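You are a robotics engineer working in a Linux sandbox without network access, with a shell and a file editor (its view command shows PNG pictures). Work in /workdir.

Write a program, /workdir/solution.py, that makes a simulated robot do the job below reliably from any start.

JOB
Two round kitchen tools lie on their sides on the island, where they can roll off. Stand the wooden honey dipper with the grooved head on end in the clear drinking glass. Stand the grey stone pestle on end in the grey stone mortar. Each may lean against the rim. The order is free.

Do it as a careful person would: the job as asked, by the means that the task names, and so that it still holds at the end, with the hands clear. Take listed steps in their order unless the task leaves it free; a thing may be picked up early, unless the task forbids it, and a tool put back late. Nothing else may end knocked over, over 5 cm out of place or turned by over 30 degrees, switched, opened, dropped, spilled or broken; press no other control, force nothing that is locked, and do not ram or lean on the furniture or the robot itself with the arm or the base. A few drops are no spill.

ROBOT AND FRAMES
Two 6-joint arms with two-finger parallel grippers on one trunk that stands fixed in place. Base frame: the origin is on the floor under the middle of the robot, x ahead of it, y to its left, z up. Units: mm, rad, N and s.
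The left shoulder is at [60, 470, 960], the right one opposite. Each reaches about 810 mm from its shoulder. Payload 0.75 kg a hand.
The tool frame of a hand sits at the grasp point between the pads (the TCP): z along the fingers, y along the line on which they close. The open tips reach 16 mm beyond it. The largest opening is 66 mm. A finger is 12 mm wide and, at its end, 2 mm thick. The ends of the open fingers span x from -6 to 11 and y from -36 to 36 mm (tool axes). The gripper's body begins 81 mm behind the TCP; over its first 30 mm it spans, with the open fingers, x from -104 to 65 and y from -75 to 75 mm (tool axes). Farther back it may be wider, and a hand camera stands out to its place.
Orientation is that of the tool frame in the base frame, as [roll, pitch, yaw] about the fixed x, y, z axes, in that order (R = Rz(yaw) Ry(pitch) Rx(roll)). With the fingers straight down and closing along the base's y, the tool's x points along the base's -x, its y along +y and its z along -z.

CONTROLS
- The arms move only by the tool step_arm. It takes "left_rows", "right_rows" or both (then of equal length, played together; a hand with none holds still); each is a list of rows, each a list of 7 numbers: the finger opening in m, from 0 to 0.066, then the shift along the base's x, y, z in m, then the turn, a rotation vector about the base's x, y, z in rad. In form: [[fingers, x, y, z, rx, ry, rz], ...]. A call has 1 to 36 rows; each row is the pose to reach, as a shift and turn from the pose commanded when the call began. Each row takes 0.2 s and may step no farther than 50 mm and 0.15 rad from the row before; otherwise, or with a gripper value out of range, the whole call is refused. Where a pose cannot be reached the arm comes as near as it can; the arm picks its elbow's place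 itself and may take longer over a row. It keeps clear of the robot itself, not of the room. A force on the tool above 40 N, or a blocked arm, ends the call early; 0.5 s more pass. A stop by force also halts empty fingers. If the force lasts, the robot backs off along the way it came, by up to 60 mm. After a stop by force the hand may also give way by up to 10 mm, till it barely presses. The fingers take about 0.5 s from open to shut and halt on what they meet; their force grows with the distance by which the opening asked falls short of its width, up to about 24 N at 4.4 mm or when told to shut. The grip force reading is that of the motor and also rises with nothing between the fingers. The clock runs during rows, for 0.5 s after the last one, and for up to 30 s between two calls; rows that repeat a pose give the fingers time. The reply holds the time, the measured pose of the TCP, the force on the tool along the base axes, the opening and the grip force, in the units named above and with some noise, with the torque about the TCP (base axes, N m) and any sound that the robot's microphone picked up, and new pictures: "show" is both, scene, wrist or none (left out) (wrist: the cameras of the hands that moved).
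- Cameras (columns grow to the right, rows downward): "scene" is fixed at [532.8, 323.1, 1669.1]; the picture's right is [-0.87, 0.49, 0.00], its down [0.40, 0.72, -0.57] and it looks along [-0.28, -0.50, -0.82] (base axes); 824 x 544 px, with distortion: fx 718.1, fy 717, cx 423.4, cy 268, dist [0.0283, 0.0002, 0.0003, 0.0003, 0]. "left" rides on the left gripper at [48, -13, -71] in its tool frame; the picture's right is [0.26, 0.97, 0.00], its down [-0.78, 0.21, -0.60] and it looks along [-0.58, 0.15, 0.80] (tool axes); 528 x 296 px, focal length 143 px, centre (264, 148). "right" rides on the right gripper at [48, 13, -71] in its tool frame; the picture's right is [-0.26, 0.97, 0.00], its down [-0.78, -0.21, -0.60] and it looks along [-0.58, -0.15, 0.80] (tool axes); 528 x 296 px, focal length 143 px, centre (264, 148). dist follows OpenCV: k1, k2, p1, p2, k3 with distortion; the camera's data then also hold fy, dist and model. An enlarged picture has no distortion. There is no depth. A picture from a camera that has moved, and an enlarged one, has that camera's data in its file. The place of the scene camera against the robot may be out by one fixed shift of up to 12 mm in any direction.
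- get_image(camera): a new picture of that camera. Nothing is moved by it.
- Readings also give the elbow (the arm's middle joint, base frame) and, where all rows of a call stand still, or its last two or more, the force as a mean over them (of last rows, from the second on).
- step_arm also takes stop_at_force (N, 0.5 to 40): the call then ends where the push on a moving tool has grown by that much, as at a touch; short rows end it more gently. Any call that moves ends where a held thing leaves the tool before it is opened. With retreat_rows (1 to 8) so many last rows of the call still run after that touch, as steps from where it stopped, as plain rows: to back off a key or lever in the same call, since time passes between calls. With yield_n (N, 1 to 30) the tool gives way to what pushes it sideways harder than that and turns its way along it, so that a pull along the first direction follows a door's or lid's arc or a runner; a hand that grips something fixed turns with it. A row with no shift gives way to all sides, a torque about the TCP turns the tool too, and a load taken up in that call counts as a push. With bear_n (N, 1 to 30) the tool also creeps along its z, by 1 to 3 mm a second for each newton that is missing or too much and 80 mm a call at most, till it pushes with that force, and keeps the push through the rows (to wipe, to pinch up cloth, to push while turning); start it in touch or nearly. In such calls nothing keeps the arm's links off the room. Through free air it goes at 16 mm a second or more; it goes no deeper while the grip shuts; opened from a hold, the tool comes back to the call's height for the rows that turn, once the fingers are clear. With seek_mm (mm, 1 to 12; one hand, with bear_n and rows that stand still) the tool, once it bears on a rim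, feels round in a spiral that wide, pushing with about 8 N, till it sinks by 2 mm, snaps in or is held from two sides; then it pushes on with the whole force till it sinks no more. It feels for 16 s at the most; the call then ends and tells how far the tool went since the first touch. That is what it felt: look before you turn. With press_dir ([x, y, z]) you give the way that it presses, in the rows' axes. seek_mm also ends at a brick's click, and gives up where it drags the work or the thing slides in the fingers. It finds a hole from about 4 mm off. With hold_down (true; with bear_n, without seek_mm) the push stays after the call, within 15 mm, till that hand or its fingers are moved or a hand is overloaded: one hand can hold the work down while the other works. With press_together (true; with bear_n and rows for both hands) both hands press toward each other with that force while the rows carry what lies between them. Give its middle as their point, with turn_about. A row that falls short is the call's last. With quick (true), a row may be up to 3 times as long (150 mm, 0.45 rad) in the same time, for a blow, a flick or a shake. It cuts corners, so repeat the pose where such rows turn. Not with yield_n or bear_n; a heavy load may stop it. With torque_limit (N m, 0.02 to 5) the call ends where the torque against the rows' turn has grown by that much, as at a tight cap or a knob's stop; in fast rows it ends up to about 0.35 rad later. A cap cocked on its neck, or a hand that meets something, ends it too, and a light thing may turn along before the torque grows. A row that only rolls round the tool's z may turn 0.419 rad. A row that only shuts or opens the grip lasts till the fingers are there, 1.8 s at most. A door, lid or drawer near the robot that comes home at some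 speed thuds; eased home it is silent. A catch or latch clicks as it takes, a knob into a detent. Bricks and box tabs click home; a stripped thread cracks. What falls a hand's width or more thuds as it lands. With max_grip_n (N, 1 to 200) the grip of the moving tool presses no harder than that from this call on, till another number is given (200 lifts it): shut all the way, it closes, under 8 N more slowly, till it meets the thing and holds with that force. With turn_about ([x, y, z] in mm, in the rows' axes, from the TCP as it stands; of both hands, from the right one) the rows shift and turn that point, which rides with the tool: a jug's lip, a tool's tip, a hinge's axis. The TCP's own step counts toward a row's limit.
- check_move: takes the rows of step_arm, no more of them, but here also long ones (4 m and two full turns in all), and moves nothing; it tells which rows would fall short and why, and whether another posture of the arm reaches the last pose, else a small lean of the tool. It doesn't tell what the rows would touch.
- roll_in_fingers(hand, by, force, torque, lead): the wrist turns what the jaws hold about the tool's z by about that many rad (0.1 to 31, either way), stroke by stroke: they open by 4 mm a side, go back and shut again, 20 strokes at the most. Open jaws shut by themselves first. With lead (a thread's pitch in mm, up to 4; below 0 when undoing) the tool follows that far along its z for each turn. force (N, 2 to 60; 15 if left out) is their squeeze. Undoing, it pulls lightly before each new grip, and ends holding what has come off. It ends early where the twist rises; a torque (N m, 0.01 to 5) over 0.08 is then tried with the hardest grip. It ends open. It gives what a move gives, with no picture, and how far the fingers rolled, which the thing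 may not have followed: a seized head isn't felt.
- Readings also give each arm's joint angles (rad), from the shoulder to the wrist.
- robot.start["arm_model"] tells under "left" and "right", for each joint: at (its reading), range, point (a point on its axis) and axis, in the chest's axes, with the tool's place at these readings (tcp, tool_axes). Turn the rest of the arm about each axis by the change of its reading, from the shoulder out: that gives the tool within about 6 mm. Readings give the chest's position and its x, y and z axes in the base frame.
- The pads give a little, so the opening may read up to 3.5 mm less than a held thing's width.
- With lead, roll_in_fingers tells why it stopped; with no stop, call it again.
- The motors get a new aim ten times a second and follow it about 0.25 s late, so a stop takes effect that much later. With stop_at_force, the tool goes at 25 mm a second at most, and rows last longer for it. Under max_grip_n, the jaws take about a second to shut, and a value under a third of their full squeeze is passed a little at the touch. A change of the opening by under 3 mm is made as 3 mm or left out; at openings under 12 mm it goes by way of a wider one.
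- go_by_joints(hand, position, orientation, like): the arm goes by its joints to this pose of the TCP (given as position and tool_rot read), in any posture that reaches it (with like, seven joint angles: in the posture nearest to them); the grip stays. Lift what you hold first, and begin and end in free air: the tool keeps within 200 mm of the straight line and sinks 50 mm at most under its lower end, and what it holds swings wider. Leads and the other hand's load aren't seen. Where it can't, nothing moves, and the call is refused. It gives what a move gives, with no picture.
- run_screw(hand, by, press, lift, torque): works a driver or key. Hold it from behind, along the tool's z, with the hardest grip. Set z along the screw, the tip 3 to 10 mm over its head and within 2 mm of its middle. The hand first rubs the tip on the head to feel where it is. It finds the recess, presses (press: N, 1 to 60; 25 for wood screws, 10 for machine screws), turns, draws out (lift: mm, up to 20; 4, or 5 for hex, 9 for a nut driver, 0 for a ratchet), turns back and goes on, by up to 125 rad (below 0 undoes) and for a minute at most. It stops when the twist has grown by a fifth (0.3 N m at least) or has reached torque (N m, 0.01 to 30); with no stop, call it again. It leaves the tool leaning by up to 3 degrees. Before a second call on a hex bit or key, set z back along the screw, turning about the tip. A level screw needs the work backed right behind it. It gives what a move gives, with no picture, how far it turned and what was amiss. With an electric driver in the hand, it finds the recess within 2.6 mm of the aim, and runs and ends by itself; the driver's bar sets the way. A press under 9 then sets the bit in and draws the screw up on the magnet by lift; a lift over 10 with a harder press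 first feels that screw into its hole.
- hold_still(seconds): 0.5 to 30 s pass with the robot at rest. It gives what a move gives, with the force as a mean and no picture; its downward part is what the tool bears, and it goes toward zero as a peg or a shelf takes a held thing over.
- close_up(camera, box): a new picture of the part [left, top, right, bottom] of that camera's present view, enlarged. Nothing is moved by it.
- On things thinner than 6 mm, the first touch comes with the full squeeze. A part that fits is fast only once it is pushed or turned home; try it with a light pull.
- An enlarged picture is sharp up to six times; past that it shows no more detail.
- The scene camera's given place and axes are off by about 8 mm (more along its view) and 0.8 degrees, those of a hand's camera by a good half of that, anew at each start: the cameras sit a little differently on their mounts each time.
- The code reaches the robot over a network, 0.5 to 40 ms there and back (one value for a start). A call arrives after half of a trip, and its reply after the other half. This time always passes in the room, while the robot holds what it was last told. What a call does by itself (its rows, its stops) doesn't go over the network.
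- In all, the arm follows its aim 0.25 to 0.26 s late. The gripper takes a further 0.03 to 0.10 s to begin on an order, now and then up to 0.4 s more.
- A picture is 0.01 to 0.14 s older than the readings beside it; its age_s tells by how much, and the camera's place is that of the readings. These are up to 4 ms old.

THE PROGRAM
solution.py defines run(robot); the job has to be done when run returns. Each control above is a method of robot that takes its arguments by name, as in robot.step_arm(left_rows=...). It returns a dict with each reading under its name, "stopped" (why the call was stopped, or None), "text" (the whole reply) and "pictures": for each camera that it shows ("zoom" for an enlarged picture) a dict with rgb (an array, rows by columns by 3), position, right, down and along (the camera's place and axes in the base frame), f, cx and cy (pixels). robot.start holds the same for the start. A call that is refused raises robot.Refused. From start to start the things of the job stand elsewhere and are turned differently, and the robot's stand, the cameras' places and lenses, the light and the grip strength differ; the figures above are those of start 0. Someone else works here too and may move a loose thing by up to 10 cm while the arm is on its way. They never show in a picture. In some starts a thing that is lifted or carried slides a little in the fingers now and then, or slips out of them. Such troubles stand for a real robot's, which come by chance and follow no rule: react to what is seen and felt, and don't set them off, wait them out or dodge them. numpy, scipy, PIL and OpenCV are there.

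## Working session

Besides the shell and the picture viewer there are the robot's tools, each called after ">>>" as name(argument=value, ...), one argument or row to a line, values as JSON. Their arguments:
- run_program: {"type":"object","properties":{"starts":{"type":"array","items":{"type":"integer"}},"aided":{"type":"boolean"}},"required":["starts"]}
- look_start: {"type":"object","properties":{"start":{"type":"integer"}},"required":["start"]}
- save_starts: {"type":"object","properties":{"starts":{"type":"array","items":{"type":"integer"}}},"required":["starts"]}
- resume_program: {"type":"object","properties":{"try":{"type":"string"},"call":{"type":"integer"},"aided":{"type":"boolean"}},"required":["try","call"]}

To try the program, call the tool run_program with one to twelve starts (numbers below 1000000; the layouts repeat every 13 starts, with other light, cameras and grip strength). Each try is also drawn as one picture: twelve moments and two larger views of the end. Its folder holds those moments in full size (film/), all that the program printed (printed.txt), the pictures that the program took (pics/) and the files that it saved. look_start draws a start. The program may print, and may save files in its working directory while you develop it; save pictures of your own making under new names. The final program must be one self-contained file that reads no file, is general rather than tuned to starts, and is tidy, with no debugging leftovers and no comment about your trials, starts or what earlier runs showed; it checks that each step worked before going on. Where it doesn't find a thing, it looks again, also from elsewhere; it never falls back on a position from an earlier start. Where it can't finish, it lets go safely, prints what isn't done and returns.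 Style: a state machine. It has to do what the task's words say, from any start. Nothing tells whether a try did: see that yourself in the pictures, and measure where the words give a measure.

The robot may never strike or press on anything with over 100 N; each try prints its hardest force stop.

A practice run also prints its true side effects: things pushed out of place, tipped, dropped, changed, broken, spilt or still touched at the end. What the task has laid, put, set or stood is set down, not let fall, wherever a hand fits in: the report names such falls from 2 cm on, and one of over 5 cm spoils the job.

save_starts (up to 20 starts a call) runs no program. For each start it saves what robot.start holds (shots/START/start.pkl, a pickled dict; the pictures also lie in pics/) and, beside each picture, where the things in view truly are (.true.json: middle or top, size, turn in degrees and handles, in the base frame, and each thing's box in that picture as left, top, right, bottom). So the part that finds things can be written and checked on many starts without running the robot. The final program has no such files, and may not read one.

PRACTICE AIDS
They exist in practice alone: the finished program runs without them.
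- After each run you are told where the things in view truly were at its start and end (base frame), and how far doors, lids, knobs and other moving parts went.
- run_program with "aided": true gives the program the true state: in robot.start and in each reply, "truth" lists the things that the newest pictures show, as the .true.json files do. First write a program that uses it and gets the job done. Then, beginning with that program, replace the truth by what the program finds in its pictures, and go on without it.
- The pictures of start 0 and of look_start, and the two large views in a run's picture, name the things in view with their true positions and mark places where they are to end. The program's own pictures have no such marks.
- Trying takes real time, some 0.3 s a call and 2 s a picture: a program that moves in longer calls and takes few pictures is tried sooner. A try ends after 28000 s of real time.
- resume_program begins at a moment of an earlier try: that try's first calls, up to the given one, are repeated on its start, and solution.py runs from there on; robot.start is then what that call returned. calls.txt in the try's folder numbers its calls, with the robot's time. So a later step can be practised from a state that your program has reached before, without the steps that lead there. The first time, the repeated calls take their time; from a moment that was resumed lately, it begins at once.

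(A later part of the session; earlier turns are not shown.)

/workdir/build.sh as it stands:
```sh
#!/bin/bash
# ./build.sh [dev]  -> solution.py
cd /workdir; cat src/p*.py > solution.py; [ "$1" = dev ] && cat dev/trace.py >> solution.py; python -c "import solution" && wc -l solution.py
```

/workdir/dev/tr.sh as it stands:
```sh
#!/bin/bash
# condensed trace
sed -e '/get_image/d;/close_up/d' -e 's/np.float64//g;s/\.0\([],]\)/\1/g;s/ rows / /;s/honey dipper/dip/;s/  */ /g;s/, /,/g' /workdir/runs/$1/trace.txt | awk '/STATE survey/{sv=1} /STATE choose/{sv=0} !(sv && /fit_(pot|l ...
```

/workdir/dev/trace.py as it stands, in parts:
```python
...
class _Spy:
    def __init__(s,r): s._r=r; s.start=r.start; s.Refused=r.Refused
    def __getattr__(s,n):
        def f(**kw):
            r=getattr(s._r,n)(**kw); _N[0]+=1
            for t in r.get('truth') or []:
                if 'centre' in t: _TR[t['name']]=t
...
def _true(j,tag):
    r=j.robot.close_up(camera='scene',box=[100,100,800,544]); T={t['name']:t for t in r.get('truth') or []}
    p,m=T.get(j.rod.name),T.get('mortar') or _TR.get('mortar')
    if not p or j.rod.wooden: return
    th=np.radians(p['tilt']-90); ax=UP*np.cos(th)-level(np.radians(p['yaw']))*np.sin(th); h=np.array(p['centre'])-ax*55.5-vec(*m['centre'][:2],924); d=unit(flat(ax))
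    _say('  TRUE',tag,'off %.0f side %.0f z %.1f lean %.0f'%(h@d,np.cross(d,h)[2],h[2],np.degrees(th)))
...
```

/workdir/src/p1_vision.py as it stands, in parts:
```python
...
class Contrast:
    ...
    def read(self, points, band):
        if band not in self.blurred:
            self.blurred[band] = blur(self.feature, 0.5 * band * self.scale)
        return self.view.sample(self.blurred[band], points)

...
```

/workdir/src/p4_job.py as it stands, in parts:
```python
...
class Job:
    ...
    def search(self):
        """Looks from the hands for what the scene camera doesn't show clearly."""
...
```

```bash
cd /workdir && python - <<'EOF'
s=open('dev/trace.py').read()
s=s.replace("    def __init__(s,r): s._r=r; s.start=r.start; s.Refused=r.Refused\n","""    def __init__(s,r):
        s._r=r; s.start=r.start; s.Refused=r.Refused
        if len(r.start.get('pictures') or {})<3:
            s.start=dict(r.hold_still(seconds=0.5)); s.start['pictures']={c:r.get_image(camera=c)['pictures'][c] for c in('scene','left','right')}
""")
s=s.replace("th=np.radians(p['tilt']-90); ax","th=np.radians(abs(p['tilt']-90)); ax")
open('dev/trace.py','w').write(s)
EOF
./build.sh dev
```

```text
1589 solution.py
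```

>>> resume_program(
  try="024_start102",
  call=16,
  aided=true,
)

```text
start 102: the program ran to its end; ended at 320 s after 214 calls; force stops 0; side effects: none; picture: runs/026_start102/film.png
truly, at the start (base frame, mm): honey dipper middle [368.0, -36.0, 912.0], turned -57.0 degrees; tumbler top [509.0, -59.0, 912.0], turned 88.0 degrees; pestle middle [504.0, -203.0, 919.0], turned -173.0 degrees; mortar top [547.0, -323.0, 924.0], turned 101.0 degrees; mortar middle [547.0, -323.0, 945.0], turned 101.0 degrees; tumbler middle [509.0, -59.0, 946.0], turned 88.0 degrees; parsley sprig middle [612.0, -478.0, 909.0], turned 94.0 degrees; parsley sprig middle [662.0, -435.0, 909.0], turned 86.0 degrees; piece of bread middle [699.0, -56.0, 980.0]
truly, at the end (base frame, mm): honey dipper middle [525.0, -41.0, 979.0], turned -127.0 degrees; tumbler top [509.0, -59.0, 912.0], turned 88.0 degrees; pestle middle [507.0, -328.0, 996.0], turned -10.0 degrees; mortar top [547.0, -323.0, 924.0], turned 101.0 degrees; mortar middle [547.0, -323.0, 945.0], turned 101.0 degrees; parsley sprig middle [612.0, -478.0, 909.0], turned 94.0 degrees
lift: stopped in row 6 (right hand): the held thing left the tool; the commanded pose is now the measured one
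lift: stopped in row 6 (right hand): the held thing left the tool; the commanded pose is now the measured one
The pestle stands in the mortar.
The honey dipper stands in the glass.
{'pes': 18, 'hon': 18} cpu 43
```

```bash
cd /workdir && python dev/sum.py 026; grep -E "STATE|!!|fit_lying" runs/026_start102/trace.txt | sed 's/np.float64//g' | grep -v "sup 0\.[0-6]" | cut -c1-150 | sed -n 20,90p
```

```text
102 |pes lat-1/.93 f1 s72t-32/0.91 |pes lat-1/.93 f4 !lift |pes lat-2/.93 f4 !lift |pes lat-1/.86 f4 s108t79/0.68 L11[4,-3,4] L12[2,1,3] S[-1,2,-3] <o20,13 z20.5 l19> rel(touch) <o19,12 z20.2 l21> |hon lat-1/.93 f-1 s118t17/0.93 L14[-1,-10,5] L15[-2,-7,6] S[-3,8,-7] rel(touch)
STATE approach pestle Grip(hand='right', side=1, s=100.0, tilt=0.17, gap=66.0, roll=(0.0), skew=(0.0), draw=(0.0)) bias [-12.0, -5.0, 0.0]
  fit 19 fit_lying pestle [411.0, -182.0, 917.0] yaw -178 lean 93  sup 0.94 err [-3.0, 8.0, -2.0]
STATE aim pestle  bias [-12.0, -0.0, 0.0]
  fit 20 fit_lying pestle [412.0, -185.0, 917.0] yaw -179 lean 93  sup 0.93 err [-2.0, 5.0, -2.0]
STATE straddle pestle  bias [-11.0, -3.0, 0.0]
  fit 21 fit_lying pestle [412.0, -186.0, 917.0] yaw -179 lean 93  sup 0.93 err [-2.0, 4.0, -2.0]
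STATE grasp pestle  bias [-11.0, -3.0, 0.0]
STATE lift pestle  bias [-11.0, -3.0, 0.0]
  !! Setback('stopped in row 6 (right hand): the held thing left the tool; the commanded pose is now the measured one')
STATE recover pestle  bias [-11.0, -3.0, 0.0]
STATE survey pestle  bias [-11.0, -3.0, 0.0]
  fit 27 fit_lying pestle [424.0, -188.0, 917.0] yaw -177 lean 93  sup 0.95 err [-1.0, 4.0, -2.0]
  fit 29 fit_lying honey dipper [367.0, -33.0, 908.0] yaw -57 lean 94  sup 0.95 err [-1.0, 3.0, -4.0]
STATE choose pestle  bias [-11.0, -3.0, 0.0]
STATE approach pestle Grip(hand='right', side=1, s=100.0, tilt=0.17, gap=66.0, roll=(0.0), skew=(0.0), draw=(35.0)) bias [-11.0, -3.0, 0.0]
  fit 31 fit_lying pestle [422.0, -185.0, 917.0] yaw -178 lean 93  sup 0.95 err [-3.0, 7.0, -2.0]
STATE aim pestle  bias [-12.0, -0.0, 0.0]
  fit 32 fit_lying pestle [423.0, -187.0, 917.0] yaw -179 lean 93  sup 0.94 err [-2.0, 5.0, -2.0]
STATE straddle pestle  bias [-11.0, -3.0, 0.0]
  fit 33 fit_lying pestle [424.0, -189.0, 917.0] yaw -179 lean 93  sup 0.93 err [-1.0, 3.0, -2.0]
STATE grasp pestle  bias [-11.0, -3.0, 0.0]
STATE lift pestle  bias [-11.0, -3.0, 0.0]
  !! Setback('stopped in row 6 (right hand): the held thing left the tool; the commanded pose is now the measured one')
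STATE recover pestle  bias [-11.0, -3.0, 0.0]
STATE survey pestle  bias [-11.0, -3.0, 0.0]
  fit 39 fit_lying pestle [426.0, -191.0, 917.0] yaw -178 lean 93  sup 0.95 err [-2.0, 4.0, -2.0]
  fit 41 fit_lying honey dipper [366.0, -33.0, 908.0] yaw -57 lean 94  sup 0.95 err [-2.0, 3.0, -4.0]
STATE choose pestle  bias [-11.0, -3.0, 0.0]
STATE approach pestle Grip(hand='right', side=-1, s=100.0, tilt=0.17, gap=66.0, roll=(0.0), skew=(0.0), draw=(35.0)) bias [-11.0, -3.0, 0.0]
  fit 43 fit_lying pestle [434.0, -189.0, 917.0] yaw -178 lean 93  sup 0.92 err [6.0, 6.0, -2.0]
STATE aim pestle  bias [-3.0, -1.0, 0.0]
  fit 44 fit_lying pestle [427.0, -190.0, 917.0] yaw 180 lean 93  sup 0.89 err [-1.0, 5.0, -2.0]
STATE straddle pestle  bias [-10.0, -3.0, 0.0]
  fit 45 fit_lying pestle [428.0, -192.0, 917.0] yaw -180 lean 93  sup 0.86 err [-0.0, 3.0, -2.0]
STATE grasp pestle  bias [-10.0, -3.0, 0.0]
STATE lift pestle  bias [-10.0, -3.0, 0.0]
STATE carry pestle  bias [-10.0, -3.0, 0.0]
STATE line_up pestle  bias [-10.0, -3.0, 0.0]
STATE lower pestle  bias [-10.0, -3.0, 0.0]
STATE sound pestle  bias [-10.0, -3.0, 0.0]
STATE set_down pestle  bias [-10.0, -3.0, 0.0]
STATE release pestle  bias [-10.0, -3.0, 0.0]
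STATE survey pestle  bias [-10.0, -3.0, 0.0]
  fit 56 fit_lying honey dipper [368.0, -33.0, 908.0] yaw -57 lean 94  sup 0.95 err [-0.0, 3.0, -4.0]
STATE choose pestle  bias [-10.0, -3.0, 0.0]
STATE approach honey dipper Grip(hand='right', side=1, s=114.0, tilt=0.34, gap=32.0, roll=(0.3), skew=(0.0), draw=(35.0)) bias [-10.0, -3.0, 0.0]
  fit 58 fit_lying honey dipper [359.0, -30.0, 908.0] yaw -59 lean 94  sup 0.95 err [-9.0, 6.0, -4.0]
STATE aim honey dipper  bias [-17.0, 1.0, 0.0]
  fit 59 fit_lying honey dipper [361.0, -34.0, 908.0] yaw -59 lean 94  sup 0.93 err [-7.0, 2.0, -4.0]
STATE straddle honey dipper  bias [-15.0, -4.0, 0.0]
  fit 60 fit_lying honey dipper [362.0, -37.0, 908.0] yaw -60 lean 94  sup 0.93 err [-6.0, -1.0, -4.0]
STATE grasp honey dipper  bias [-15.0, -4.0, 0.0]
STATE lift honey dipper  bias [-15.0, -4.0, 0.0]
STATE carry honey dipper  bias [-15.0, -4.0, 0.0]
STATE line_up honey dipper  bias [-15.0, -4.0, 0.0]
STATE lower honey dipper  bias [-15.0, -4.0, 0.0]
STATE sound honey dipper  bias [-15.0, -4.0, 0.0]
STATE set_down honey dipper  bias [-15.0, -4.0, 0.0]
STATE release honey dipper  bias [-15.0, -4.0, 0.0]
STATE survey honey dipper  bias [-15.0, -4.0, 0.0]
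STATE choose honey dipper  bias [-15.0, -4.0, 0.0]
```

View /workdir/runs/026_start102/film.png

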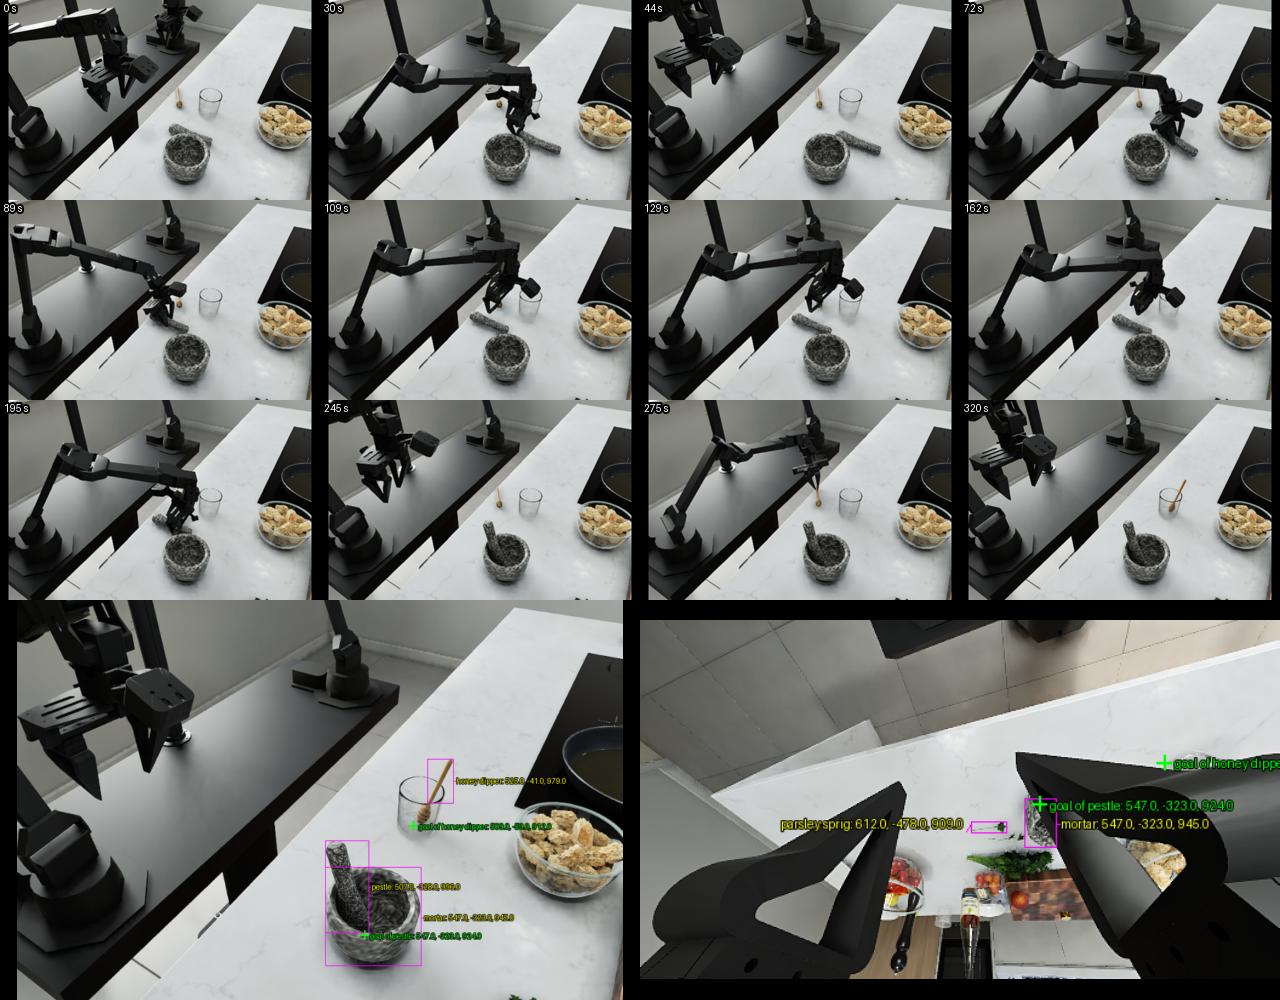

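```bash
cd /workdir && cp -r src /tmp/src_026
```

```text
(no output)
```

>>> run_program(
  starts=[73,74,75,80,81,82,83,84,85,87,88,90],
  aided=true,
)

```text
start 73: the program ran to its end; ended at 271 s after 174 calls; force stops 0; side effects: none; picture: runs/027_start73/film.png
truly, at the start (base frame, mm): honey dipper middle [357.0, 44.0, 912.0], turned 113.0 degrees; pestle middle [347.0, -105.0, 919.0], turned 19.0 degrees; mortar top [460.0, -262.0, 924.0], turned 160.0 degrees; tumbler middle [456.0, 203.0, 946.0], turned -49.0 degrees; mortar middle [460.0, -262.0, 945.0], turned 160.0 degrees; piece of bread middle [649.0, -6.0, 980.0]; piece of bread middle [664.0, 26.0, 974.0]
truly, at the end (base frame, mm): honey dipper middle [437.0, 181.0, 976.0], turned 45.0 degrees; pestle middle [491.0, -242.0, 996.0], turned -148.0 degrees; mortar middle [460.0, -262.0, 945.0], turned 160.0 degrees; tumbler middle [456.0, 203.0, 946.0], turned -49.0 degrees; parsley sprig middle [562.0, -428.0, 909.0], turned 94.0 degrees
lift: stopped in row 10 (right hand): the held thing left the tool; the commanded pose is now the measured one
The pestle stands in the mortar.
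The honey dipper stands in the glass.
{'pes': 28, 'hon': 22} cpu 41

start 74: the program ran to its end; ended at 170 s after 120 calls; force stops 0; side effects: none; picture: runs/027_start74/film.png
truly, at the start (base frame, mm): honey dipper middle [406.0, -46.0, 912.0], turned -124.0 degrees; tumbler top [542.0, 172.0, 912.0], turned 173.0 degrees; pestle middle [409.0, -324.0, 919.0], turned -15.0 degrees; mortar top [556.0, -72.0, 924.0], turned -152.0 degrees; tumbler middle [542.0, 172.0, 946.0], turned 173.0 degrees; mortar middle [556.0, -72.0, 945.0], turned -152.0 degrees
truly, at the end (base frame, mm): honey dipper middle [567.0, 171.0, 980.0], turned 169.0 degrees; pestle middle [536.0, -82.0, 980.0], turned 19.0 degrees; mortar top [556.0, -72.0, 924.0], turned -152.0 degrees; parsley sprig middle [612.0, -478.0, 909.0], turned 94.0 degrees
The pestle stands in the mortar.
The honey dipper stands in the glass.
{'pes': 46, 'hon': 16} cpu 22

start 75: the program ran to its end; ended at 208 s after 150 calls; force stops 0; side effects: none; picture: runs/027_start75/film.png
truly, at the start (base frame, mm): honey dipper middle [346.0, 98.0, 912.0], turned -172.0 degrees; tumbler top [465.0, -30.0, 912.0], turned -82.0 degrees; pestle middle [344.0, -273.0, 919.0], turned 113.0 degrees; mortar top [498.0, -226.0, 924.0], turned 152.0 degrees; mortar middle [498.0, -226.0, 945.0], turned 152.0 degrees; parsley sprig middle [562.0, -478.0, 909.0], turned 94.0 degrees; parsley sprig middle [612.0, -435.0, 909.0], turned 86.0 degrees; tumbler middle [465.0, -30.0, 946.0], turned -82.0 degrees; piece of bread middle [664.0, -92.0, 971.0]; piece of bread middle [649.0, -74.0, 961.0]; piece of bread middle [649.0, -56.0, 980.0]; piece of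 bread middle [684.0, -104.0, 956.0]; piece of bread middle [673.0, -75.0, 968.0]; bunch of parsley middle [724.0, -439.0, 934.0], turned 76.0 degrees; piece of bread middle [702.0, -95.0, 968.0]; piece of bread middle [691.0, -77.0, 952.0]
truly, at the end (base frame, mm): honey dipper middle [469.0, -55.0, 980.0], turned 98.0 degrees; tumbler top [465.0, -30.0, 912.0], turned -82.0 degrees; pestle middle [536.0, -220.0, 995.0], turned -172.0 degrees; parsley sprig middle [562.0, -478.0, 909.0], turned 94.0 degrees; mortar middle [498.0, -226.0, 945.0], turned 152.0 degrees; parsley sprig middle [612.0, -435.0, 909.0], turned 86.0 degrees
aim: the pestle is not under the hand
lift: stopped in row 6 (right hand): the held thing left the tool; the commanded pose is now the measured one
The pestle stands in the mortar.
The honey dipper stands in the glass.
{'pes': 35, 'hon': 16} cpu 40

start 80: the program ran to its end; ended at 213 s after 152 calls; force stops 0; side effects: none; picture: runs/027_start80/film.png
truly, at the start (base frame, mm): honey dipper middle [351.0, 64.0, 912.0], turned -82.0 degrees; tumbler top [448.0, 91.0, 912.0], turned 138.0 degrees; pestle middle [357.0, -243.0, 919.0], turned -59.0 degrees; tumbler middle [448.0, 91.0, 946.0], turned 138.0 degrees; mortar middle [510.0, -115.0, 945.0], turned 103.0 degrees; parsley sprig middle [562.0, -428.0, 909.0], turned 94.0 degrees; piece of bread middle [649.0, -6.0, 980.0]; piece of bread middle [649.0, -24.0, 961.0]; piece of bread middle [655.0, -3.0, 961.0]; piece of bread middle [664.0, 26.0, 974.0]; parsley sprig middle [612.0, -385.0, 909.0], turned 86.0 degrees; piece of bread middle [664.0, -42.0, 971.0]; piece of bread middle [673.0, -25.0, 968.0]; piece of bread middle [691.0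, 58.0, 977.0]; piece of bread middle [683.0, 51.0, 956.0]; piece of bread middle [687.0, 1.0, 981.0]
truly, at the end (base frame, mm): honey dipper middle [457.0, 68.0, 979.0], turned 117.0 degrees; tumbler top [448.0, 91.0, 912.0], turned 138.0 degrees; pestle middle [543.0, -102.0, 996.0], turned -153.0 degrees; parsley sprig middle [562.0, -428.0, 909.0], turned 94.0 degrees
aim: the pestle is not under the hand
The pestle stands in the mortar.
The honey dipper stands in the glass.
{'pes': 27, 'hon': 16} cpu 33

start 81: the program ran to its end; ended at 201 s after 133 calls; force stops 0; side effects: none; picture: runs/027_start81/film.png
truly, at the start (base frame, mm): honey dipper middle [390.0, -23.0, 912.0], turned 75.0 degrees; tumbler top [508.0, 120.0, 912.0], turned 24.0 degrees; pestle middle [332.0, -272.0, 919.0], turned -32.0 degrees; mortar top [521.0, -172.0, 924.0], turned 58.0 degrees; tumbler middle [508.0, 120.0, 946.0], turned 24.0 degrees; mortar middle [521.0, -172.0, 945.0], turned 58.0 degrees; piece of bread middle [649.0, -55.0, 980.0]; piece of bread middle [649.0, -41.0, 950.0]; piece of bread middle [655.0, -16.0, 950.0]; piece of bread middle [664.0, -24.0, 974.0]; piece of bread middle [664.0, -92.0, 971.0]; parsley sprig middle [562.0, -478.0, 909.0], turned 94.0 degrees; piece of bread middle [691.0, 8.0, 977.0]; piece of bread middle [673.0, -75.0, 968.0]; piece of bread middle [683.0, 1.0, 956.0]; piece of bread middle [687.0, -49.0, 981.0]
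truly, at the end (base frame, mm): honey dipper middle [477.0, 108.0, 979.0], turned 30.0 degrees; tumbler top [507.0, 119.0, 912.0], turned 23.0 degrees; pestle middle [514.0, -212.0, 997.0], turned 83.0 degrees; mortar top [521.0, -172.0, 924.0], turned 58.0 degrees; parsley sprig middle [562.0, -478.0, 909.0], turned 94.0 degrees; parsley sprig middle [612.0, -435.0, 909.0], turned 86.0 degrees
The pestle stands in the mortar.
The honey dipper stands in the glass.
{'pes': 20, 'hon': 14} cpu 30

start 82: the program ran to its end; ended at 251 s after 161 calls; force stops 0; side effects: none; picture: runs/027_start82/film.png
truly, at the start (base frame, mm): honey dipper middle [352.0, -10.0, 912.0], turned -57.0 degrees; tumbler top [514.0, 79.0, 912.0], turned -12.0 degrees; pestle middle [334.0, -329.0, 919.0], turned -113.0 degrees; mortar middle [515.0, -195.0, 945.0], turned -67.0 degrees; piece of bread middle [649.0, -124.0, 961.0]; piece of bread middle [649.0, -105.0, 980.0]; piece of bread middle [664.0, -142.0, 971.0]; piece of bread middle [673.0, -125.0, 968.0]; piece of bread middle [684.0, -154.0, 956.0]; piece of bread middle [664.0, -74.0, 974.0]; parsley sprig middle [612.0, -485.0, 909.0], turned 86.0 degrees; piece of bread middle [687.0, -99.0, 981.0]; piece of bread middle [702.0, -145.0, 968.0]; piece of bread middle [691.0, -127.0, 952.0]; piece of bread middle [694.0, -107.0, 964.0]; tumbler middle [514.0, 79.0, 946.0], turned -12.0 degrees
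truly, at the end (base frame, mm): honey dipper middle [514.0, 53.0, 978.0], turned 90.0 degrees; tumbler top [514.0, 79.0, 912.0], turned -12.0 degrees; pestle middle [551.0, -188.0, 997.0], turned -173.0 degrees; mortar top [516.0, -195.0, 924.0], turned -66.0 degrees; parsley sprig middle [562.0, -528.0, 909.0], turned 94.0 degrees; mortar middle [516.0, -195.0, 945.0], turned -66.0 degrees; parsley sprig middle [612.0, -485.0, 909.0], turned 86.0 degrees
The pestle stands in the mortar.
The honey dipper stands in the glass.
{'pes': 24, 'hon': 19} cpu 58

start 83: the program ran to its end; ended at 183 s after 131 calls; force stops 0; side effects: none; picture: runs/027_start83/film.png
truly, at the start (base frame, mm): honey dipper middle [385.0, -18.0, 912.0], turned -40.0 degrees; tumbler top [414.0, 127.0, 912.0], turned -53.0 degrees; pestle middle [379.0, -175.0, 919.0], turned 64.0 degrees; mortar top [526.0, -177.0, 924.0], turned 5.0 degrees; tumbler middle [414.0, 127.0, 946.0], turned -53.0 degrees; mortar middle [526.0, -177.0, 945.0], turned 5.0 degrees; piece of bread middle [649.0, -55.0, 980.0]; piece of bread middle [664.0, -24.0, 974.0]; piece of bread middle [673.0, -75.0, 968.0]; piece of bread middle [687.0, -49.0, 981.0]; piece of bread middle [691.0, 8.0, 977.0]; piece of bread middle [702.0, -95.0, 968.0]; parsley sprig middle [612.0, -435.0, 909.0], turned 86.0 degrees; piece of bread middle [716.0, -80.0, 982.0]
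truly, at the end (base frame, mm): honey dipper middle [425.0, 107.0, 978.0], turned 129.0 degrees; pestle middle [560.0, -167.0, 996.0], turned -172.0 degrees; parsley sprig middle [562.0, -478.0, 909.0], turned 94.0 degrees; tumbler middle [414.0, 127.0, 946.0], turned -53.0 degrees; parsley sprig middle [612.0, -435.0, 909.0], turned 86.0 degrees; mortar middle [526.0, -177.0, 945.0], turned 5.0 degrees
The pestle stands in the mortar.
The honey dipper stands in the glass.
{'pes': 35, 'hon': 21} cpu 22

start 84: the program ran to its end; ended at 169 s after 122 calls; force stops 0; side effects: none; picture: runs/027_start84/film.png
truly, at the start (base frame, mm): honey dipper middle [322.0, 40.0, 912.0], turned -114.0 degrees; tumbler top [460.0, 131.0, 912.0], turned 162.0 degrees; pestle middle [320.0, -180.0, 919.0], turned 69.0 degrees; mortar top [500.0, -223.0, 924.0], turned 72.0 degrees; tumbler middle [460.0, 131.0, 946.0], turned 162.0 degrees; mortar middle [500.0, -223.0, 945.0], turned 72.0 degrees; piece of bread middle [649.0, -5.0, 980.0]; parsley sprig middle [562.0, -428.0, 909.0], turned 94.0 degrees; piece of bread middle [649.0, -24.0, 961.0]; piece of bread middle [664.0, 26.0, 974.0]; piece of bread middle [664.0, -42.0, 971.0]; parsley sprig middle [612.0, -385.0, 909.0], turned 86.0 degrees; piece of bread middle [673.0, -25.0, 968.0]; piece of bread middle [684.0, -54.0, 956.0]; piece of bread middle [687.0, 1.0, 981.0]; piece of bread middle [691.0, 58.0, 977.0]
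truly, at the end (base frame, mm): honey dipper middle [484.0, 123.0, 979.0], turned 160.0 degrees; pestle middle [466.0, -245.0, 997.0], turned 22.0 degrees; mortar top [500.0, -223.0, 924.0], turned 72.0 degrees; parsley sprig middle [562.0, -428.0, 909.0], turned 94.0 degrees; mortar middle [500.0, -223.0, 945.0], turned 72.0 degrees; parsley sprig middle [612.0, -385.0, 909.0], turned 86.0 degrees; tumbler middle [460.0, 131.0, 946.0], turned 162.0 degrees
The pestle stands in the mortar.
The honey dipper stands in the glass.
{'pes': 15, 'hon': 19} cpu 23

start 85: the program ran to its end; ended at 396 s after 258 calls; force stops 0; side effects: none; picture: runs/027_start85/film.png
truly, at the start (base frame, mm): honey dipper middle [334.0, 138.0, 912.0], turned 30.0 degrees; tumbler top [528.0, 190.0, 912.0], turned -35.0 degrees; pestle middle [364.0, -210.0, 919.0], turned 54.0 degrees; mortar top [511.0, -9.0, 924.0], turned -95.0 degrees; mortar middle [511.0, -9.0, 945.0], turned -95.0 degrees; tumbler middle [528.0, 190.0, 946.0], turned -35.0 degrees; piece of bread middle [649.0, -6.0, 980.0]; piece of bread middle [664.0, -42.0, 971.0]; piece of bread middle [659.0, -35.0, 953.0]; piece of bread middle [649.0, 9.0, 950.0]; piece of bread middle [655.0, 34.0, 950.0]; piece of bread middle [664.0, 26.0, 974.0]; piece of bread middle [673.0, -25.0, 968.0]; piece of bread middle [684.0, -54.0, 956.0]; piece of bread middle [687.0, 1.0, 981.0]; piece of bread middle [691.0, 58.0, 977.0]
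truly, at the end (base frame, mm): honey dipper middle [545.0, 182.0, 975.0], turned 155.0 degrees; tumbler top [528.0, 190.0, 912.0], turned -35.0 degrees; pestle middle [480.0, -27.0, 999.0], turned 29.0 degrees; mortar top [511.0, -9.0, 924.0], turned -95.0 degrees; parsley sprig middle [562.0, -428.0, 909.0], turned 94.0 degrees; parsley sprig middle [612.0, -385.0, 909.0], turned 86.0 degrees; tumbler middle [528.0, 190.0, 946.0], turned -35.0 degrees
aim: the pestle is not under the hand
lift: stopped in row 8 (right hand): the held thing left the tool; the commanded pose is now the measured one
lift: stopped in row 8 (right hand): the held thing left the tool; the commanded pose is now the measured one
lift: stopped in row 7 (left hand): the held thing left the tool; the commanded pose is now the measured one
lift: stopped in row 6 (left hand): the held thing left the tool; the commanded pose is now the measured one
The pestle stands in the mortar.
The honey dipper stands in the glass.
{'pes': 20, 'hon': 28} cpu 57

start 87: the program ran to its end; ended at 233 s after 153 calls; force stops 0; side effects: none; picture: runs/027_start87/film.png
truly, at the start (base frame, mm): honey dipper middle [406.0, -46.0, 912.0], turned -124.0 degrees; tumbler top [542.0, 172.0, 912.0], turned 173.0 degrees; pestle middle [409.0, -324.0, 919.0], turned -15.0 degrees; mortar top [556.0, -72.0, 924.0], turned -152.0 degrees; mortar middle [556.0, -72.0, 945.0], turned -152.0 degrees; tumbler middle [542.0, 172.0, 946.0], turned 173.0 degrees; piece of bread middle [699.0, -55.0, 980.0]; parsley sprig middle [612.0, -478.0, 909.0], turned 94.0 degrees
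truly, at the end (base frame, mm): honey dipper middle [553.0, 163.0, 971.0], turned 143.0 degrees; pestle middle [519.0, -88.0, 996.0], turned 18.0 degrees; mortar top [556.0, -72.0, 924.0], turned -152.0 degrees; parsley sprig middle [612.0, -478.0, 909.0], turned 94.0 degrees
aim: the honey dipper is not under the hand
set_down: stopped in row 3 (left hand): the held thing left the tool; the commanded pose is now the measured one
The pestle stands in the mortar.
The honey dipper stands in the glass.
{'pes': 21, 'hon': 38} cpu 42

start 88: the program ran to its end; ended at 201 s after 145 calls; force stops 0; side effects: none; picture: runs/027_start88/film.png
truly, at the start (base frame, mm): honey dipper middle [346.0, 98.0, 912.0], turned -172.0 degrees; pestle middle [344.0, -273.0, 919.0], turned 113.0 degrees; mortar top [498.0, -226.0, 924.0], turned 152.0 degrees; tumbler middle [465.0, -30.0, 946.0], turned -82.0 degrees; mortar middle [498.0, -226.0, 945.0], turned 152.0 degrees; piece of bread middle [649.0, -56.0, 980.0]; piece of bread middle [664.0, -24.0, 974.0]; piece of bread middle [649.0, -74.0, 961.0]; piece of bread middle [655.0, -53.0, 961.0]; piece of bread middle [664.0, -92.0, 971.0]; piece of bread middle [691.0, 8.0, 977.0]; piece of bread middle [683.0, 1.0, 956.0]; piece of bread middle [673.0, -75.0, 968.0]; piece of bread middle [687.0, -49.0, 981.0]; parsley sprig middle [562.0, -478.0, 909.0], turned 94.0 degrees; piece of bread middle [694.0, -57.0, 964.0]
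truly, at the end (base frame, mm): honey dipper middle [480.0, -49.0, 979.0], turned 124.0 degrees; tumbler top [465.0, -30.0, 912.0], turned -82.0 degrees; pestle middle [534.0, -230.0, 997.0], turned 166.0 degrees; parsley sprig middle [562.0, -478.0, 909.0], turned 94.0 degrees; mortar middle [498.0, -226.0, 945.0], turned 153.0 degrees; parsley sprig middle [612.0, -435.0, 909.0], turned 86.0 degrees
lift: stopped in row 6 (right hand): the held thing left the tool; the commanded pose is now the measured one
The pestle stands in the mortar.
The honey dipper stands in the glass.
{'pes': 38, 'hon': 17} cpu 32

start 90: the program ran to its end; ended at 219 s after 151 calls; force stops 0; side effects: none; picture: runs/027_start90/film.png
truly, at the start (base frame, mm): honey dipper middle [400.0, 25.0, 912.0], turned -20.0 degrees; tumbler top [484.0, 202.0, 912.0], turned 40.0 degrees; pestle middle [327.0, -296.0, 919.0], turned 58.0 degrees; mortar top [529.0, -254.0, 924.0], turned -25.0 degrees; mortar middle [529.0, -254.0, 945.0], turned -25.0 degrees; tumbler middle [484.0, 202.0, 946.0], turned 40.0 degrees; piece of bread middle [649.0, -56.0, 980.0]; piece of bread middle [649.0, -74.0, 961.0]; piece of bread middle [664.0, -24.0, 974.0]; piece of bread middle [655.0, -53.0, 961.0]; piece of bread middle [664.0, -92.0, 971.0]; parsley sprig middle [562.0, -478.0, 909.0], turned 94.0 degrees; piece of bread middle [673.0, -75.0, 968.0]; piece of bread middle [691.0, 8.0, 977.0]; piece of bread middle [683.0, 1.0, 956.0]; piece of bread middle [687.0, -49.0, 981.0]
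truly, at the end (base frame, mm): honey dipper middle [493.0, 178.0, 977.0], turned 112.0 degrees; pestle middle [491.0, -240.0, 997.0], turned -29.0 degrees; mortar top [529.0, -254.0, 924.0], turned -25.0 degrees; parsley sprig middle [562.0, -478.0, 909.0], turned 94.0 degrees; mortar middle [529.0, -254.0, 945.0], turned -25.0 degrees; tumbler middle [484.0, 202.0, 946.0], turned 40.0 degrees; parsley sprig middle [612.0, -435.0, 909.0], turned 86.0 degrees
lift: stopped in row 9 (left hand): the held thing left the tool; the commanded pose is now the measured one
The pestle stands in the mortar.
The honey dipper stands in the glass.
{'pes': 19, 'hon': 21} cpu 28
```

```bash
cd /workdir; python dev/sum.py 027; dev/tr.sh 027_start74 | awk '/STATE line_up pestle/{p=1} p; /STATE survey/{if(p)exit}'
```

```text
73 |pes lat-0/.94 f0 !lift |pes lat0/.94 f1 s104t32/0.92 L22[2,3,-2] L12[0,4,-3] L12[2,6,1] S[-0,-0,-1] <o21,1 z18.9 l17> rel(touch) <o21,1 z18.9 l17> |hon lat0/.92 f-3 s124t6/0.91 L21[-4,10,-5] L22[-6,11,-7] S[3,-3,7] rel(touch)
74 |pes lat1/.9 f-4 s104t30/0.9 L11[-11,3,-5] L9[-8,1,-1] S[1,-1,1] <o24,8 z26.2 l18> rel(touch) <o-21,3 z21.1 l51> |hon lat0/.91 f-5 s124t6/0.91 L17[2,11,-4] L16[2,11,-2] S[0,-0,0] rel(touch)
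75 !aim |pes lat-3/.93 f4 !lift |pes lat-1/.92 f4 s101t48/0.93 L13[6,4,7] L13[5,4,5] S[-2,0,-4] <o29,1 z16.3 l10> rel(touch) <o29,1 z16.3 l10> |hon lat1/.92 f1 s122t7/0.92 L17[7,-7,8] L16[6,-7,5] S[-4,2,-6] rel(touch)
80 !aim |pes lat2/.94 f0 s107t31/0.93 L22[0,10,2] L14[2,9,3] L13[7,6,8] S[-7,4,-9] <o14,-3 z20.9 l23> rel(touch) <o14,-3 z20.9 l23> |hon lat-1/.92 lat1/.92 f-0 s130t14/0.91 L24[-0,-0,-2] L17[-2,1,-3] L15[-0,-1,-2] S[1,-2,2] rel(touch)
81 |pes lat3/.93 f-3 s104t31/0.93 L8[-7,12,5] L8[-7,8,3] S[0,-1,-1] <o22,-2 z20.5 l19> rel(touch) <o22,-2 z20.5 l19> |hon lat1/.92 f4 s127t14/0.91 L14[-2,10,-1] L14[-0,8,-5] S[-1,2,6] rel(touch)
82 |pes lat1/.94 f3 s97t26/0.94 L7[8,9,-0] L8[11,9,0] S[1,0,1] <o21,3 z19.4 l15> rel(touch) <o21,3 z19.4 l15> |hon lat-2/.91 f2 s125t15/0.9 L11[1,1,2] L17[-1,1,2] L18[1,0,2] S[-1,0,-1] rel(touch)
83 |pes lat1/.93 f-2 s107t30/0.93 L16[-3,1,-4] L18[-1,1,-2] S[2,-0,3] <o14,5 z20.5 l22> rel(touch) <o14,5 z20.5 l22> |hon lat-0/.92 f-2 s128t15/0.91 L21[4,7,-5] L19[3,7,-5] S[3,-3,5] rel(touch)
84 |pes lat3/.94 f-2 s110t69/0.95 L14[-1,-2,-3] L13[-2,-1,-0] S[1,-0,1] <o23,7 z20.9 l17> rel(touch) <o24,8 z19.9 l17> |hon lat1/.92 f-0 s122t6/0.92 L18[4,6,-2] L20[4,5,0] S[-2,1,-2] rel(touch)
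85 !aim |pes lat-1/.94 f3 !lift |pes lat-1/.94 f3 !lift |pes lat1/.94 f2 s102t24/0.88 L15[-5,5,2] L17[-5,5,0] S[-0,-0,-0] <o24,0 z21.7 l12> rel(touch) <o23,1 z20.9 l13> |hon lat-2/.93 f-0 !lift |hon lat-4/.93 f-0 !lift |hon lat2/.93 f0 s127t26/0.92 L22[-0,-2,3] L22[1,-3,3] S[-1,-0,-2] rel(touch)
87 |pes lat3/.93 f-4 s110t31/0.87 L9[-14,-8,-3] L7[-14,-8,-6] S[5,-0,7] <o18,4 z20.9 l23> rel(touch) <o18,4 z20.9 l23> SEARCH !aim SEARCH |hon lat1/.92 f-7 s129t16/0.91 L16[-15,-9,-8] L18[-13,-10,-6] L19[-12,-10,-6] S[3,-2,5] !set_down
88 |pes lat-2/.93 f4 !lift |pes lat-2/.93 f4 s100t26/0.89 L9[8,3,-3] L9[7,3,-4] S[3,-1,5] <o20,4 z19.9 l17> rel(touch) <o20,5 z19.9 l17> |hon lat-1/.92 f1 s122t6/0.91 L15[-0,-7,0] L16[1,-9,-0] S[1,-1,1] rel(touch)
90 |pes lat3/.93 f6 s107t30/0.93 L13[1,2,-7] L12[2,1,-5] S[1,-2,5] <o23,7 z20.9 l17> rel(touch) <o23,6 z20.2 l18> |hon lat-1/.91 f1 !lift |hon lat-1/.91 f0 s128t15/0.9 L21[0,9,5] L25[1,11,5] S[-2,6,-6] rel(touch)
STATE line_up pestle bias [1,-13,0]
 fit 10 fit_held pestle [541,-77,1083] yaw 6 lean 6 s 108 z0 -0 tilt 31 sup 0.89 err [4,-14,-5]
 fit 11 fit_pot mortar [549,-75,990] sup 0.71 err [-7,-3]
 hangoff [-17,20,0] 27.0
 fit 12 fit_hanging pestle [526,-60,1083] yaw -26 lean 11 s 103 z0 -6 tilt 32 sup 0.9 err [-11,3,-5]
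STATE lower pestle bias [1,-13,0]
 35 t 61.4 r 3 [0,15,-13,0] -> [554.2,-89.2,1117.9] F [-13,-14.4,-6.6] op 26.3 
 resid [2,-1,0]
 36 t 62.9 r 5 [0,-4,2,-35] -> [551.1,-87.5,1091.2] F [2.7,2.1,4.9] op 26.3 
 resid [-2,1,4]
 37 t 64.5 r 5 [0,3,-4,-28] -> [552.3,-88.5,1062.9] F [-2.9,-2.4,0.6] op 26.3 
 resid [1,0,0]
 fit 13 fit_held pestle [553,-88,1031] yaw -17 lean 2 s 105 z0 1 tilt 26 sup 0.91 err [4,-16,-1]
 fit 14 fit_pot mortar [549,-75,990] sup 0.86 err [-7,-3]
 hangoff [-16,18,0] 24.0
 fit 15 fit_hanging pestle [541,-71,1031] yaw -16 lean 9 s 102 z0 -5 tilt 32 sup 0.89 err [-8,1,-1]
STATE sound pestle bias [1,-13,0]
 40 t 67.1 r 3 [0,0,0,-5] -> [552.8,-89.4,1058.1] F [2,2,4] op 26.3 
 41 t 68.2 r 3 [0,0,0,-5] -> [552.6,-90.1,1053.7] F [1.8,1.2,3.8] op 26.3 
 42 t 69.4 r 3 [0,0,0,-5] -> [552.7,-90,1049.6] F [1.7,1.6,3.1] op 26.3 
 43 t 70.5 r 3 [0,0,-0,-5] -> [552.5,-89.9,1044.7] F [0.7,2.6,3.8] op 26.3 
 44 t 71.6 r 3 [0,0,0,-5] -> [552.4,-90,1039.4] F [1.9,2.1,3.8] op 26.3 
 45 t 72.7 r 3 [0,-0,0,-5] -> [552.5,-89.7,1034] F [0,2.4,3.8] op 26.3 
 46 t 73.8 r 3 [0,0,-0,-5] -> [552.4,-90.5,1030.2] F [1.1,3.3,4.2] op 26.3 
 47 t 75.0 r 3 [0,0,0,-5] -> [552.6,-90.2,1030.2] F [-0.2,2.5,5.9] op 26.3 
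 48 t 75.8 r 1 [0,0,0,6] -> [552.1,-89.5,1030.3] F [-4.9,-3,0] op 26.3 
 49 t 77.1 r 4 [0,-1,-1,39] -> [552.2,-89,1032.9] F [1.5,0.8,-11.8] op 26.3 
 sounded [1,-1,1]
STATE set_down pestle bias [1,-13,0]
 50 t 79.5 r 9 [0,-34,-19,-4] -> [520.8,-107.8,1040.7] F [14.6,15.4,-7] op 26.3 
 resid [0,1,8]
 51 t 80.6 r 3 [0,2,2,-25] -> [520,-109,1038.3] F [4.5,2,-0.2] op 25.9 
 52 t 81.7 r 3 [0,0,0,-5] -> [520.2,-109.7,1037.2] F [5.4,4.9,4.6] op 25.9 
 53 t 82.4 r 1 [0,0,0,6] -> [518.9,-110.1,1034.3] F [0,-0.8,-2.8] op 26.3 
 TRUE before off 24 side 8 z 26.2 lean 18
STATE release pestle bias [1,-13,0]
 55 t 83.8 r 3 [31,0,0,0] -> [518.6,-110,1034.1] F [0.5,-2.4,-2.1] op 31.0 
 56 t 84.9 r 2 [44,0,0,0] -> [518.4,-110,1033.9] F [-1,-1.7,-2.6] op 44.3 
 57 t 87.2 r 9 [44,-58,-24,60] -> [465.5,-130.4,1091.4] F [11.9,12.1,0.6] op 44.3 
 TRUE after off -21 side 3 z 21.1 lean 51
STATE survey pestle bias [1,-13,0]
```

```bash
cd /workdir && dev/tr.sh 027_start87 | awk '/STATE lift dip/{p=1} p; /STATE survey/{if(p)exit}'
```

```text
STATE lift dip bias [-12,-4,0]
 112 t 180.7 l 3 [0,2,-2,40] -> [422.1,-40.2,914.6] F [-6.9,8,-5.3] op 6.6 
 113 t 183.2 l 10 [0,23,27,102] -> [445.1,-17.1,1005.9] F [0.3,-0.4,-8.4] op 6.3 
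 fit 43 fit_held dip [415,-72,997] yaw -124 lean 93 s 129 z0 13 tilt 16 sup 0.91 err [-5,5,-8]
STATE carry dip bias [-12,-4,0]
 115 t 191.0 l 34 [0,109,162,134] -> [556.3,144.8,1167.7] F [1.3,-0.7,4.7] op 6.3 
STATE line_up dip bias [-12,-4,0]
 fit 44 fit_held dip [545,150,1106] yaw 149 lean 22 s 129 z0 12 tilt 16 sup 0.76 err [-3,6,-6]
 fit 45 fit_pot glass [531,160,992] sup 0.95 err [-11,-12]
 hangoff [-15,-9,0] 17.0
 fit 46 fit_hanging dip [533,135,1104] yaw 160 lean 16 s 134 z0 6 tilt 22 sup 0.94 err [-15,-9,-8]
 118 t 194.1 l 5 [0,9,11,2] -> [564.4,155.8,1166.5] F [-16.5,8.6,-11.3] op 6.3 
 fit 47 fit_held dip [553,165,1106] yaw 140 lean 24 s 128 z0 11 tilt 16 sup 0.79 err [-4,6,-4]
 fit 48 fit_pot glass [531,160,992] sup 0.95 err [-11,-12]
 hangoff [-12,-11,0] 18.0
 fit 49 fit_hanging dip [544,149,1104] yaw 148 lean 18 s 131 z0 7 tilt 22 sup 0.94 err [-13,-10,-6]
STATE lower dip bias [-12,-4,0]
 121 t 196.5 l 3 [0,-7,6,-6] -> [564.2,158.8,1144.3] F [18.1,-11.6,7.5] op 6.3 
 resid [0,1,0]
 122 t 198.2 l 6 [0,-2,-4,-34] -> [562.9,155,1110.4] F [17.5,-10.3,6.5] op 6.3 
 resid [-1,-2,0]
 123 t 200.0 l 6 [0,6,3,-60] -> [562.2,162,1067.9] F [4.9,-4.2,4.7] op 6.3 
 resid [-2,5,-3]
 fit 50 fit_held dip [549,173,1008] yaw 140 lean 25 s 129 z0 10 tilt 15 sup 0.86 err [-7,7,-4]
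 fit 51 fit_pot glass [531,160,992] sup 0.95 err [-11,-12]
 hangoff [-9,-11,0] 18.0
 fit 52 fit_hanging dip [543,156,1005] yaw 147 lean 19 s 130 z0 9 tilt 21 sup 0.94 err [-12,-10,-6]
STATE sound dip bias [-12,-4,0]
 126 t 202.6 l 3 [0,0,0,-5] -> [562.4,162.2,1064.9] F [3.8,-2.1,6.9] op 6.3 
 127 t 203.7 l 3 [0,0,0,-5] -> [562.1,162.6,1061] F [3.6,-1.5,6.4] op 6.3 
 128 t 204.8 l 3 [0,0,0,-5] -> [561.8,162.6,1057.3] F [2.3,-1.7,6.1] op 6.3 
 129 t 205.9 l 3 [0,0,0,-5] -> [561.7,162.9,1052] F [1.8,-1.1,6.6] op 6.3 
 130 t 207.0 l 3 [0,0,0,-5] -> [561,163,1048.2] F [2.8,-1.8,6.5] op 6.3 
 131 t 208.2 l 3 [0,0,-0,-5] -> [561.4,162.6,1043.8] F [1.3,-2,6.3] op 6.3 
 132 t 209.3 l 3 [0,0,0,-5] -> [562.1,162.5,1037.6] F [1.7,-0.3,5.8] op 6.3 
 133 t 210.4 l 3 [0,0,0,-5] -> [562.3,162.3,1035.3] F [4.4,-3,8.1] op 6.3 
 134 t 211.5 l 3 [0,0,0,-5] -> [563.2,162.1,1035] F [7.2,-4.6,8.9] op 6.6 
 135 t 212.2 l 1 [0,0,0,7] -> [562.8,162.1,1035.2] F [-1.7,0.9,1.5] op 6.3 
 136 t 213.6 l 4 [0,-2,1,38] -> [561.7,162.7,1046.3] F [1.8,0.8,-8.6] op 6.3 
 sounded [3,-2,5]
STATE set_down dip bias [-12,-4,0]
 137 t 214.9 l 4 [0,8,-13,-20] -> [566.3,151.6,1048.9] F [-15,9.7,-4.3] op 6.3 
 resid [-3,-2,3]
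 138 t 215.8 l 2 [0,5,4,0] -> [569.3,153.5,1048.4] F [-14.3,8.3,-3.6] op 6.3 
 resid [0,-0,-0]
 139 t 216.9 l 3 [0,-1,1,-9] -> [570,152.6,1044.7] F [2.6,-1,6.2] op 6.3 
 140 t 218.1 l 3 [0,-0,0,-5] -> [569.7,153.8,1039.6] F [1,-1.4,5.9] op 6.3 
 141 t 219.5 l 3 [0,-0,0,-5] -> [570.8,154.1,1034.6] F [0.3,-0.1,-0.6] op 0.0 l; the commanded pose is now the measured one 
 !! Setback('stopped in row 3 (left hand): the held thing left the tool; the commanded pose is now the measured one')
STATE recover dip bias [-12,-4,0]
 142 t 220.3 l 1 [0,0,0,7] -> [570.4,154.5,1036.1] F [-8.6,3.6,-6] op 0.0 
 143 t 221.0 l 1 [0,0,0,2] -> [570.2,154.1,1038] F [-5.2,3.8,-6.7] op 0.0 
 144 t 222.1 l 2 [23,0,0,0] -> [570.2,153.5,1039.3] F [-7.4,3.6,-6.3] op 23.1 
STATE survey dip bias [-12,-4,0]
```

```bash
cd /workdir && cat > t33.py <<'EOF'
import glob,re,numpy as np
for run in sorted(glob.glob('runs/02[467]_*')):
    T=open(run+'/trace.txt').read().split('\n'); st=''; rod=''
    for l in T:
        w=l.split()
        if l.startswith('STATE'):
            st,rod=w[1],w[2]
            if st=='sound': S=[];D=[];tr=[]
        if rod!='pestle': continue
        m=re.search(r'(\d+) rows \[(.*?)\] -> \[(.*?)\] F \[(.*?)\]',l)
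        if m and st in('sound','set_down'): (S if st=='sound' else D).append((int(m[1]),np.array(eval(m[2])),np.array(eval(m[3])),np.array(eval(m[4]))))
        if 'fit_hanging' in l: lean=re.search(r'lean (\d+)',l)[1]
        if 'TRUE' in l:
            tr.append(' '.join(w[2:]))
            if 'after' in l:
                z0=min(p[2][2] for p in S); p0=S[-1][2]
                print(run[5:],'L',lean,'dxy %.0f'%np.hypot(*(D[-1][2]-p0)[:2]),'z',[round(float(p[2][2]-z0),1) for p in D],'|',tr[0],'|',tr[1].split()[-1])
EOF
python t33.py
```

```text
024_start109 L 17 dxy 23 z [12.9, 10.0, 4.8, 1.7, -1.2, -1.6, -2.5] | off -57 side 1 z 20.5 lean -22 | -22
024_start68 L 12 dxy 38 z [8.3, 8.2, 7.2, 4.2, 0.4, -3.9, -6.5, -6.8, -8.6] | off -61 side 5 z 21.0 lean -28 | -28
024_start71 L 23 dxy 19 z [13.2, 10.1, 5.2, 1.1, -0.4, 0.2, -0.4] | off 20 side 0 z 20.8 lean 20 | 22
024_start72 L 14 dxy 35 z [9.6, 9.4, 8.7, 7.0, 3.7, -0.8, -4.4, -4.7, -4.7] | off 17 side -1 z 21.1 lean 26 | 26
024_start74 L 5 dxy 48 z [12.8, 10.0, 8.8, 6.5] | off 23 side 4 z 30.2 lean 21 | 23
024_start75 L 15 dxy 44 z [14.4, 13.7, 9.3, 6.7, 5.1, 3.0, 0.6, -1.1, -1.3, -2.4] | off -4 side -19 z 29.6 lean 58 | 49
024_start76 L 13 dxy 33 z [9.9, 7.0, 3.3, -1.8, -3.6, -4.3, -4.4] | off -54 side 10 z 20.8 lean -20 | -20
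024_start77 L 11 dxy 35 z [11.5, 9.1, 6.5, 4.1, -1.3, -1.5, -1.5] | off 23 side 8 z 20.9 lean 17 | 18
024_start78 L 13 dxy 27 z [9.7, 7.8, 2.1, 1.1, -1.4] | off -50 side 8 z 20.6 lean -16 | -16
024_start79 L 15 dxy 23 z [10.4, 9.2, 6.1, 2.5, -0.8, -2.2, -2.5, -2.9] | off 15 side 5 z 22.5 lean 27 | 27
026_start102 L 12 dxy 31 z [10.4, 7.4, 3.5, -0.8, -1.5, -1.6] | off 20 side 13 z 20.5 lean 19 | 21
027_start73 L 12 dxy 30 z [9.0, 8.2, 4.1, -0.2, -3.8, -4.0, -4.7] | off 21 side 1 z 18.9 lean 17 | 17
027_start74 L 9 dxy 39 z [10.5, 8.1, 7.0, 4.1] | off 24 side 8 z 26.2 lean 18 | 51
027_start75 L 13 dxy 35 z [14.8, 12.9, 8.4, 2.3, -3.0, -3.0, -4.2] | off 29 side 1 z 16.3 lean 10 | 10
027_start80 L 13 dxy 30 z [10.8, 10.7, 9.3, 6.7, 1.9, -2.3, -3.9, -3.9, -5.1] | off 14 side -3 z 20.9 lean 23 | 23
027_start81 L 8 dxy 32 z [15.3, 12.3, 10.1, 5.9, 2.2, -1.9, -2.2, -2.2] | off 22 side -2 z 20.5 lean 19 | 19
027_start82 L 8 dxy 35 z [9.0, 9.1, 5.6, 1.6, -3.3, -3.5, -4.5] | off 21 side 3 z 19.4 lean 15 | 15
027_start83 L 18 dxy 24 z [10.8, 10.4, 6.3, 2.2, -0.8, -1.9, -2.3] | off 14 side 5 z 20.5 lean 22 | 22
027_start84 L 13 dxy 25 z [12.5, 9.7, 6.0, 3.8, -1.7, -1.5, -1.4] | off 23 side 7 z 20.9 lean 17 | 17
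027_start85 L 17 dxy 26 z [6.9, 3.3, 2.4, 0.6] | off 24 side 0 z 21.7 lean 12 | 13
027_start87 L 7 dxy 40 z [11.2, 7.7, 6.3, 4.0, 2.1, -2.1, -3.1, -3.7] | off 18 side 4 z 20.9 lean 23 | 23
027_start88 L 9 dxy 29 z [10.6, 10.5, 9.3, 3.6, 0.4, -2.0, -2.5, -3.0] | off 20 side 4 z 19.9 lean 17 | 17
027_start90 L 12 dxy 33 z [13.0, 9.2, 7.2, 4.5, -0.1, -1.6, -1.8, -1.8] | off 23 side 7 z 20.9 lean 17 | 18
```

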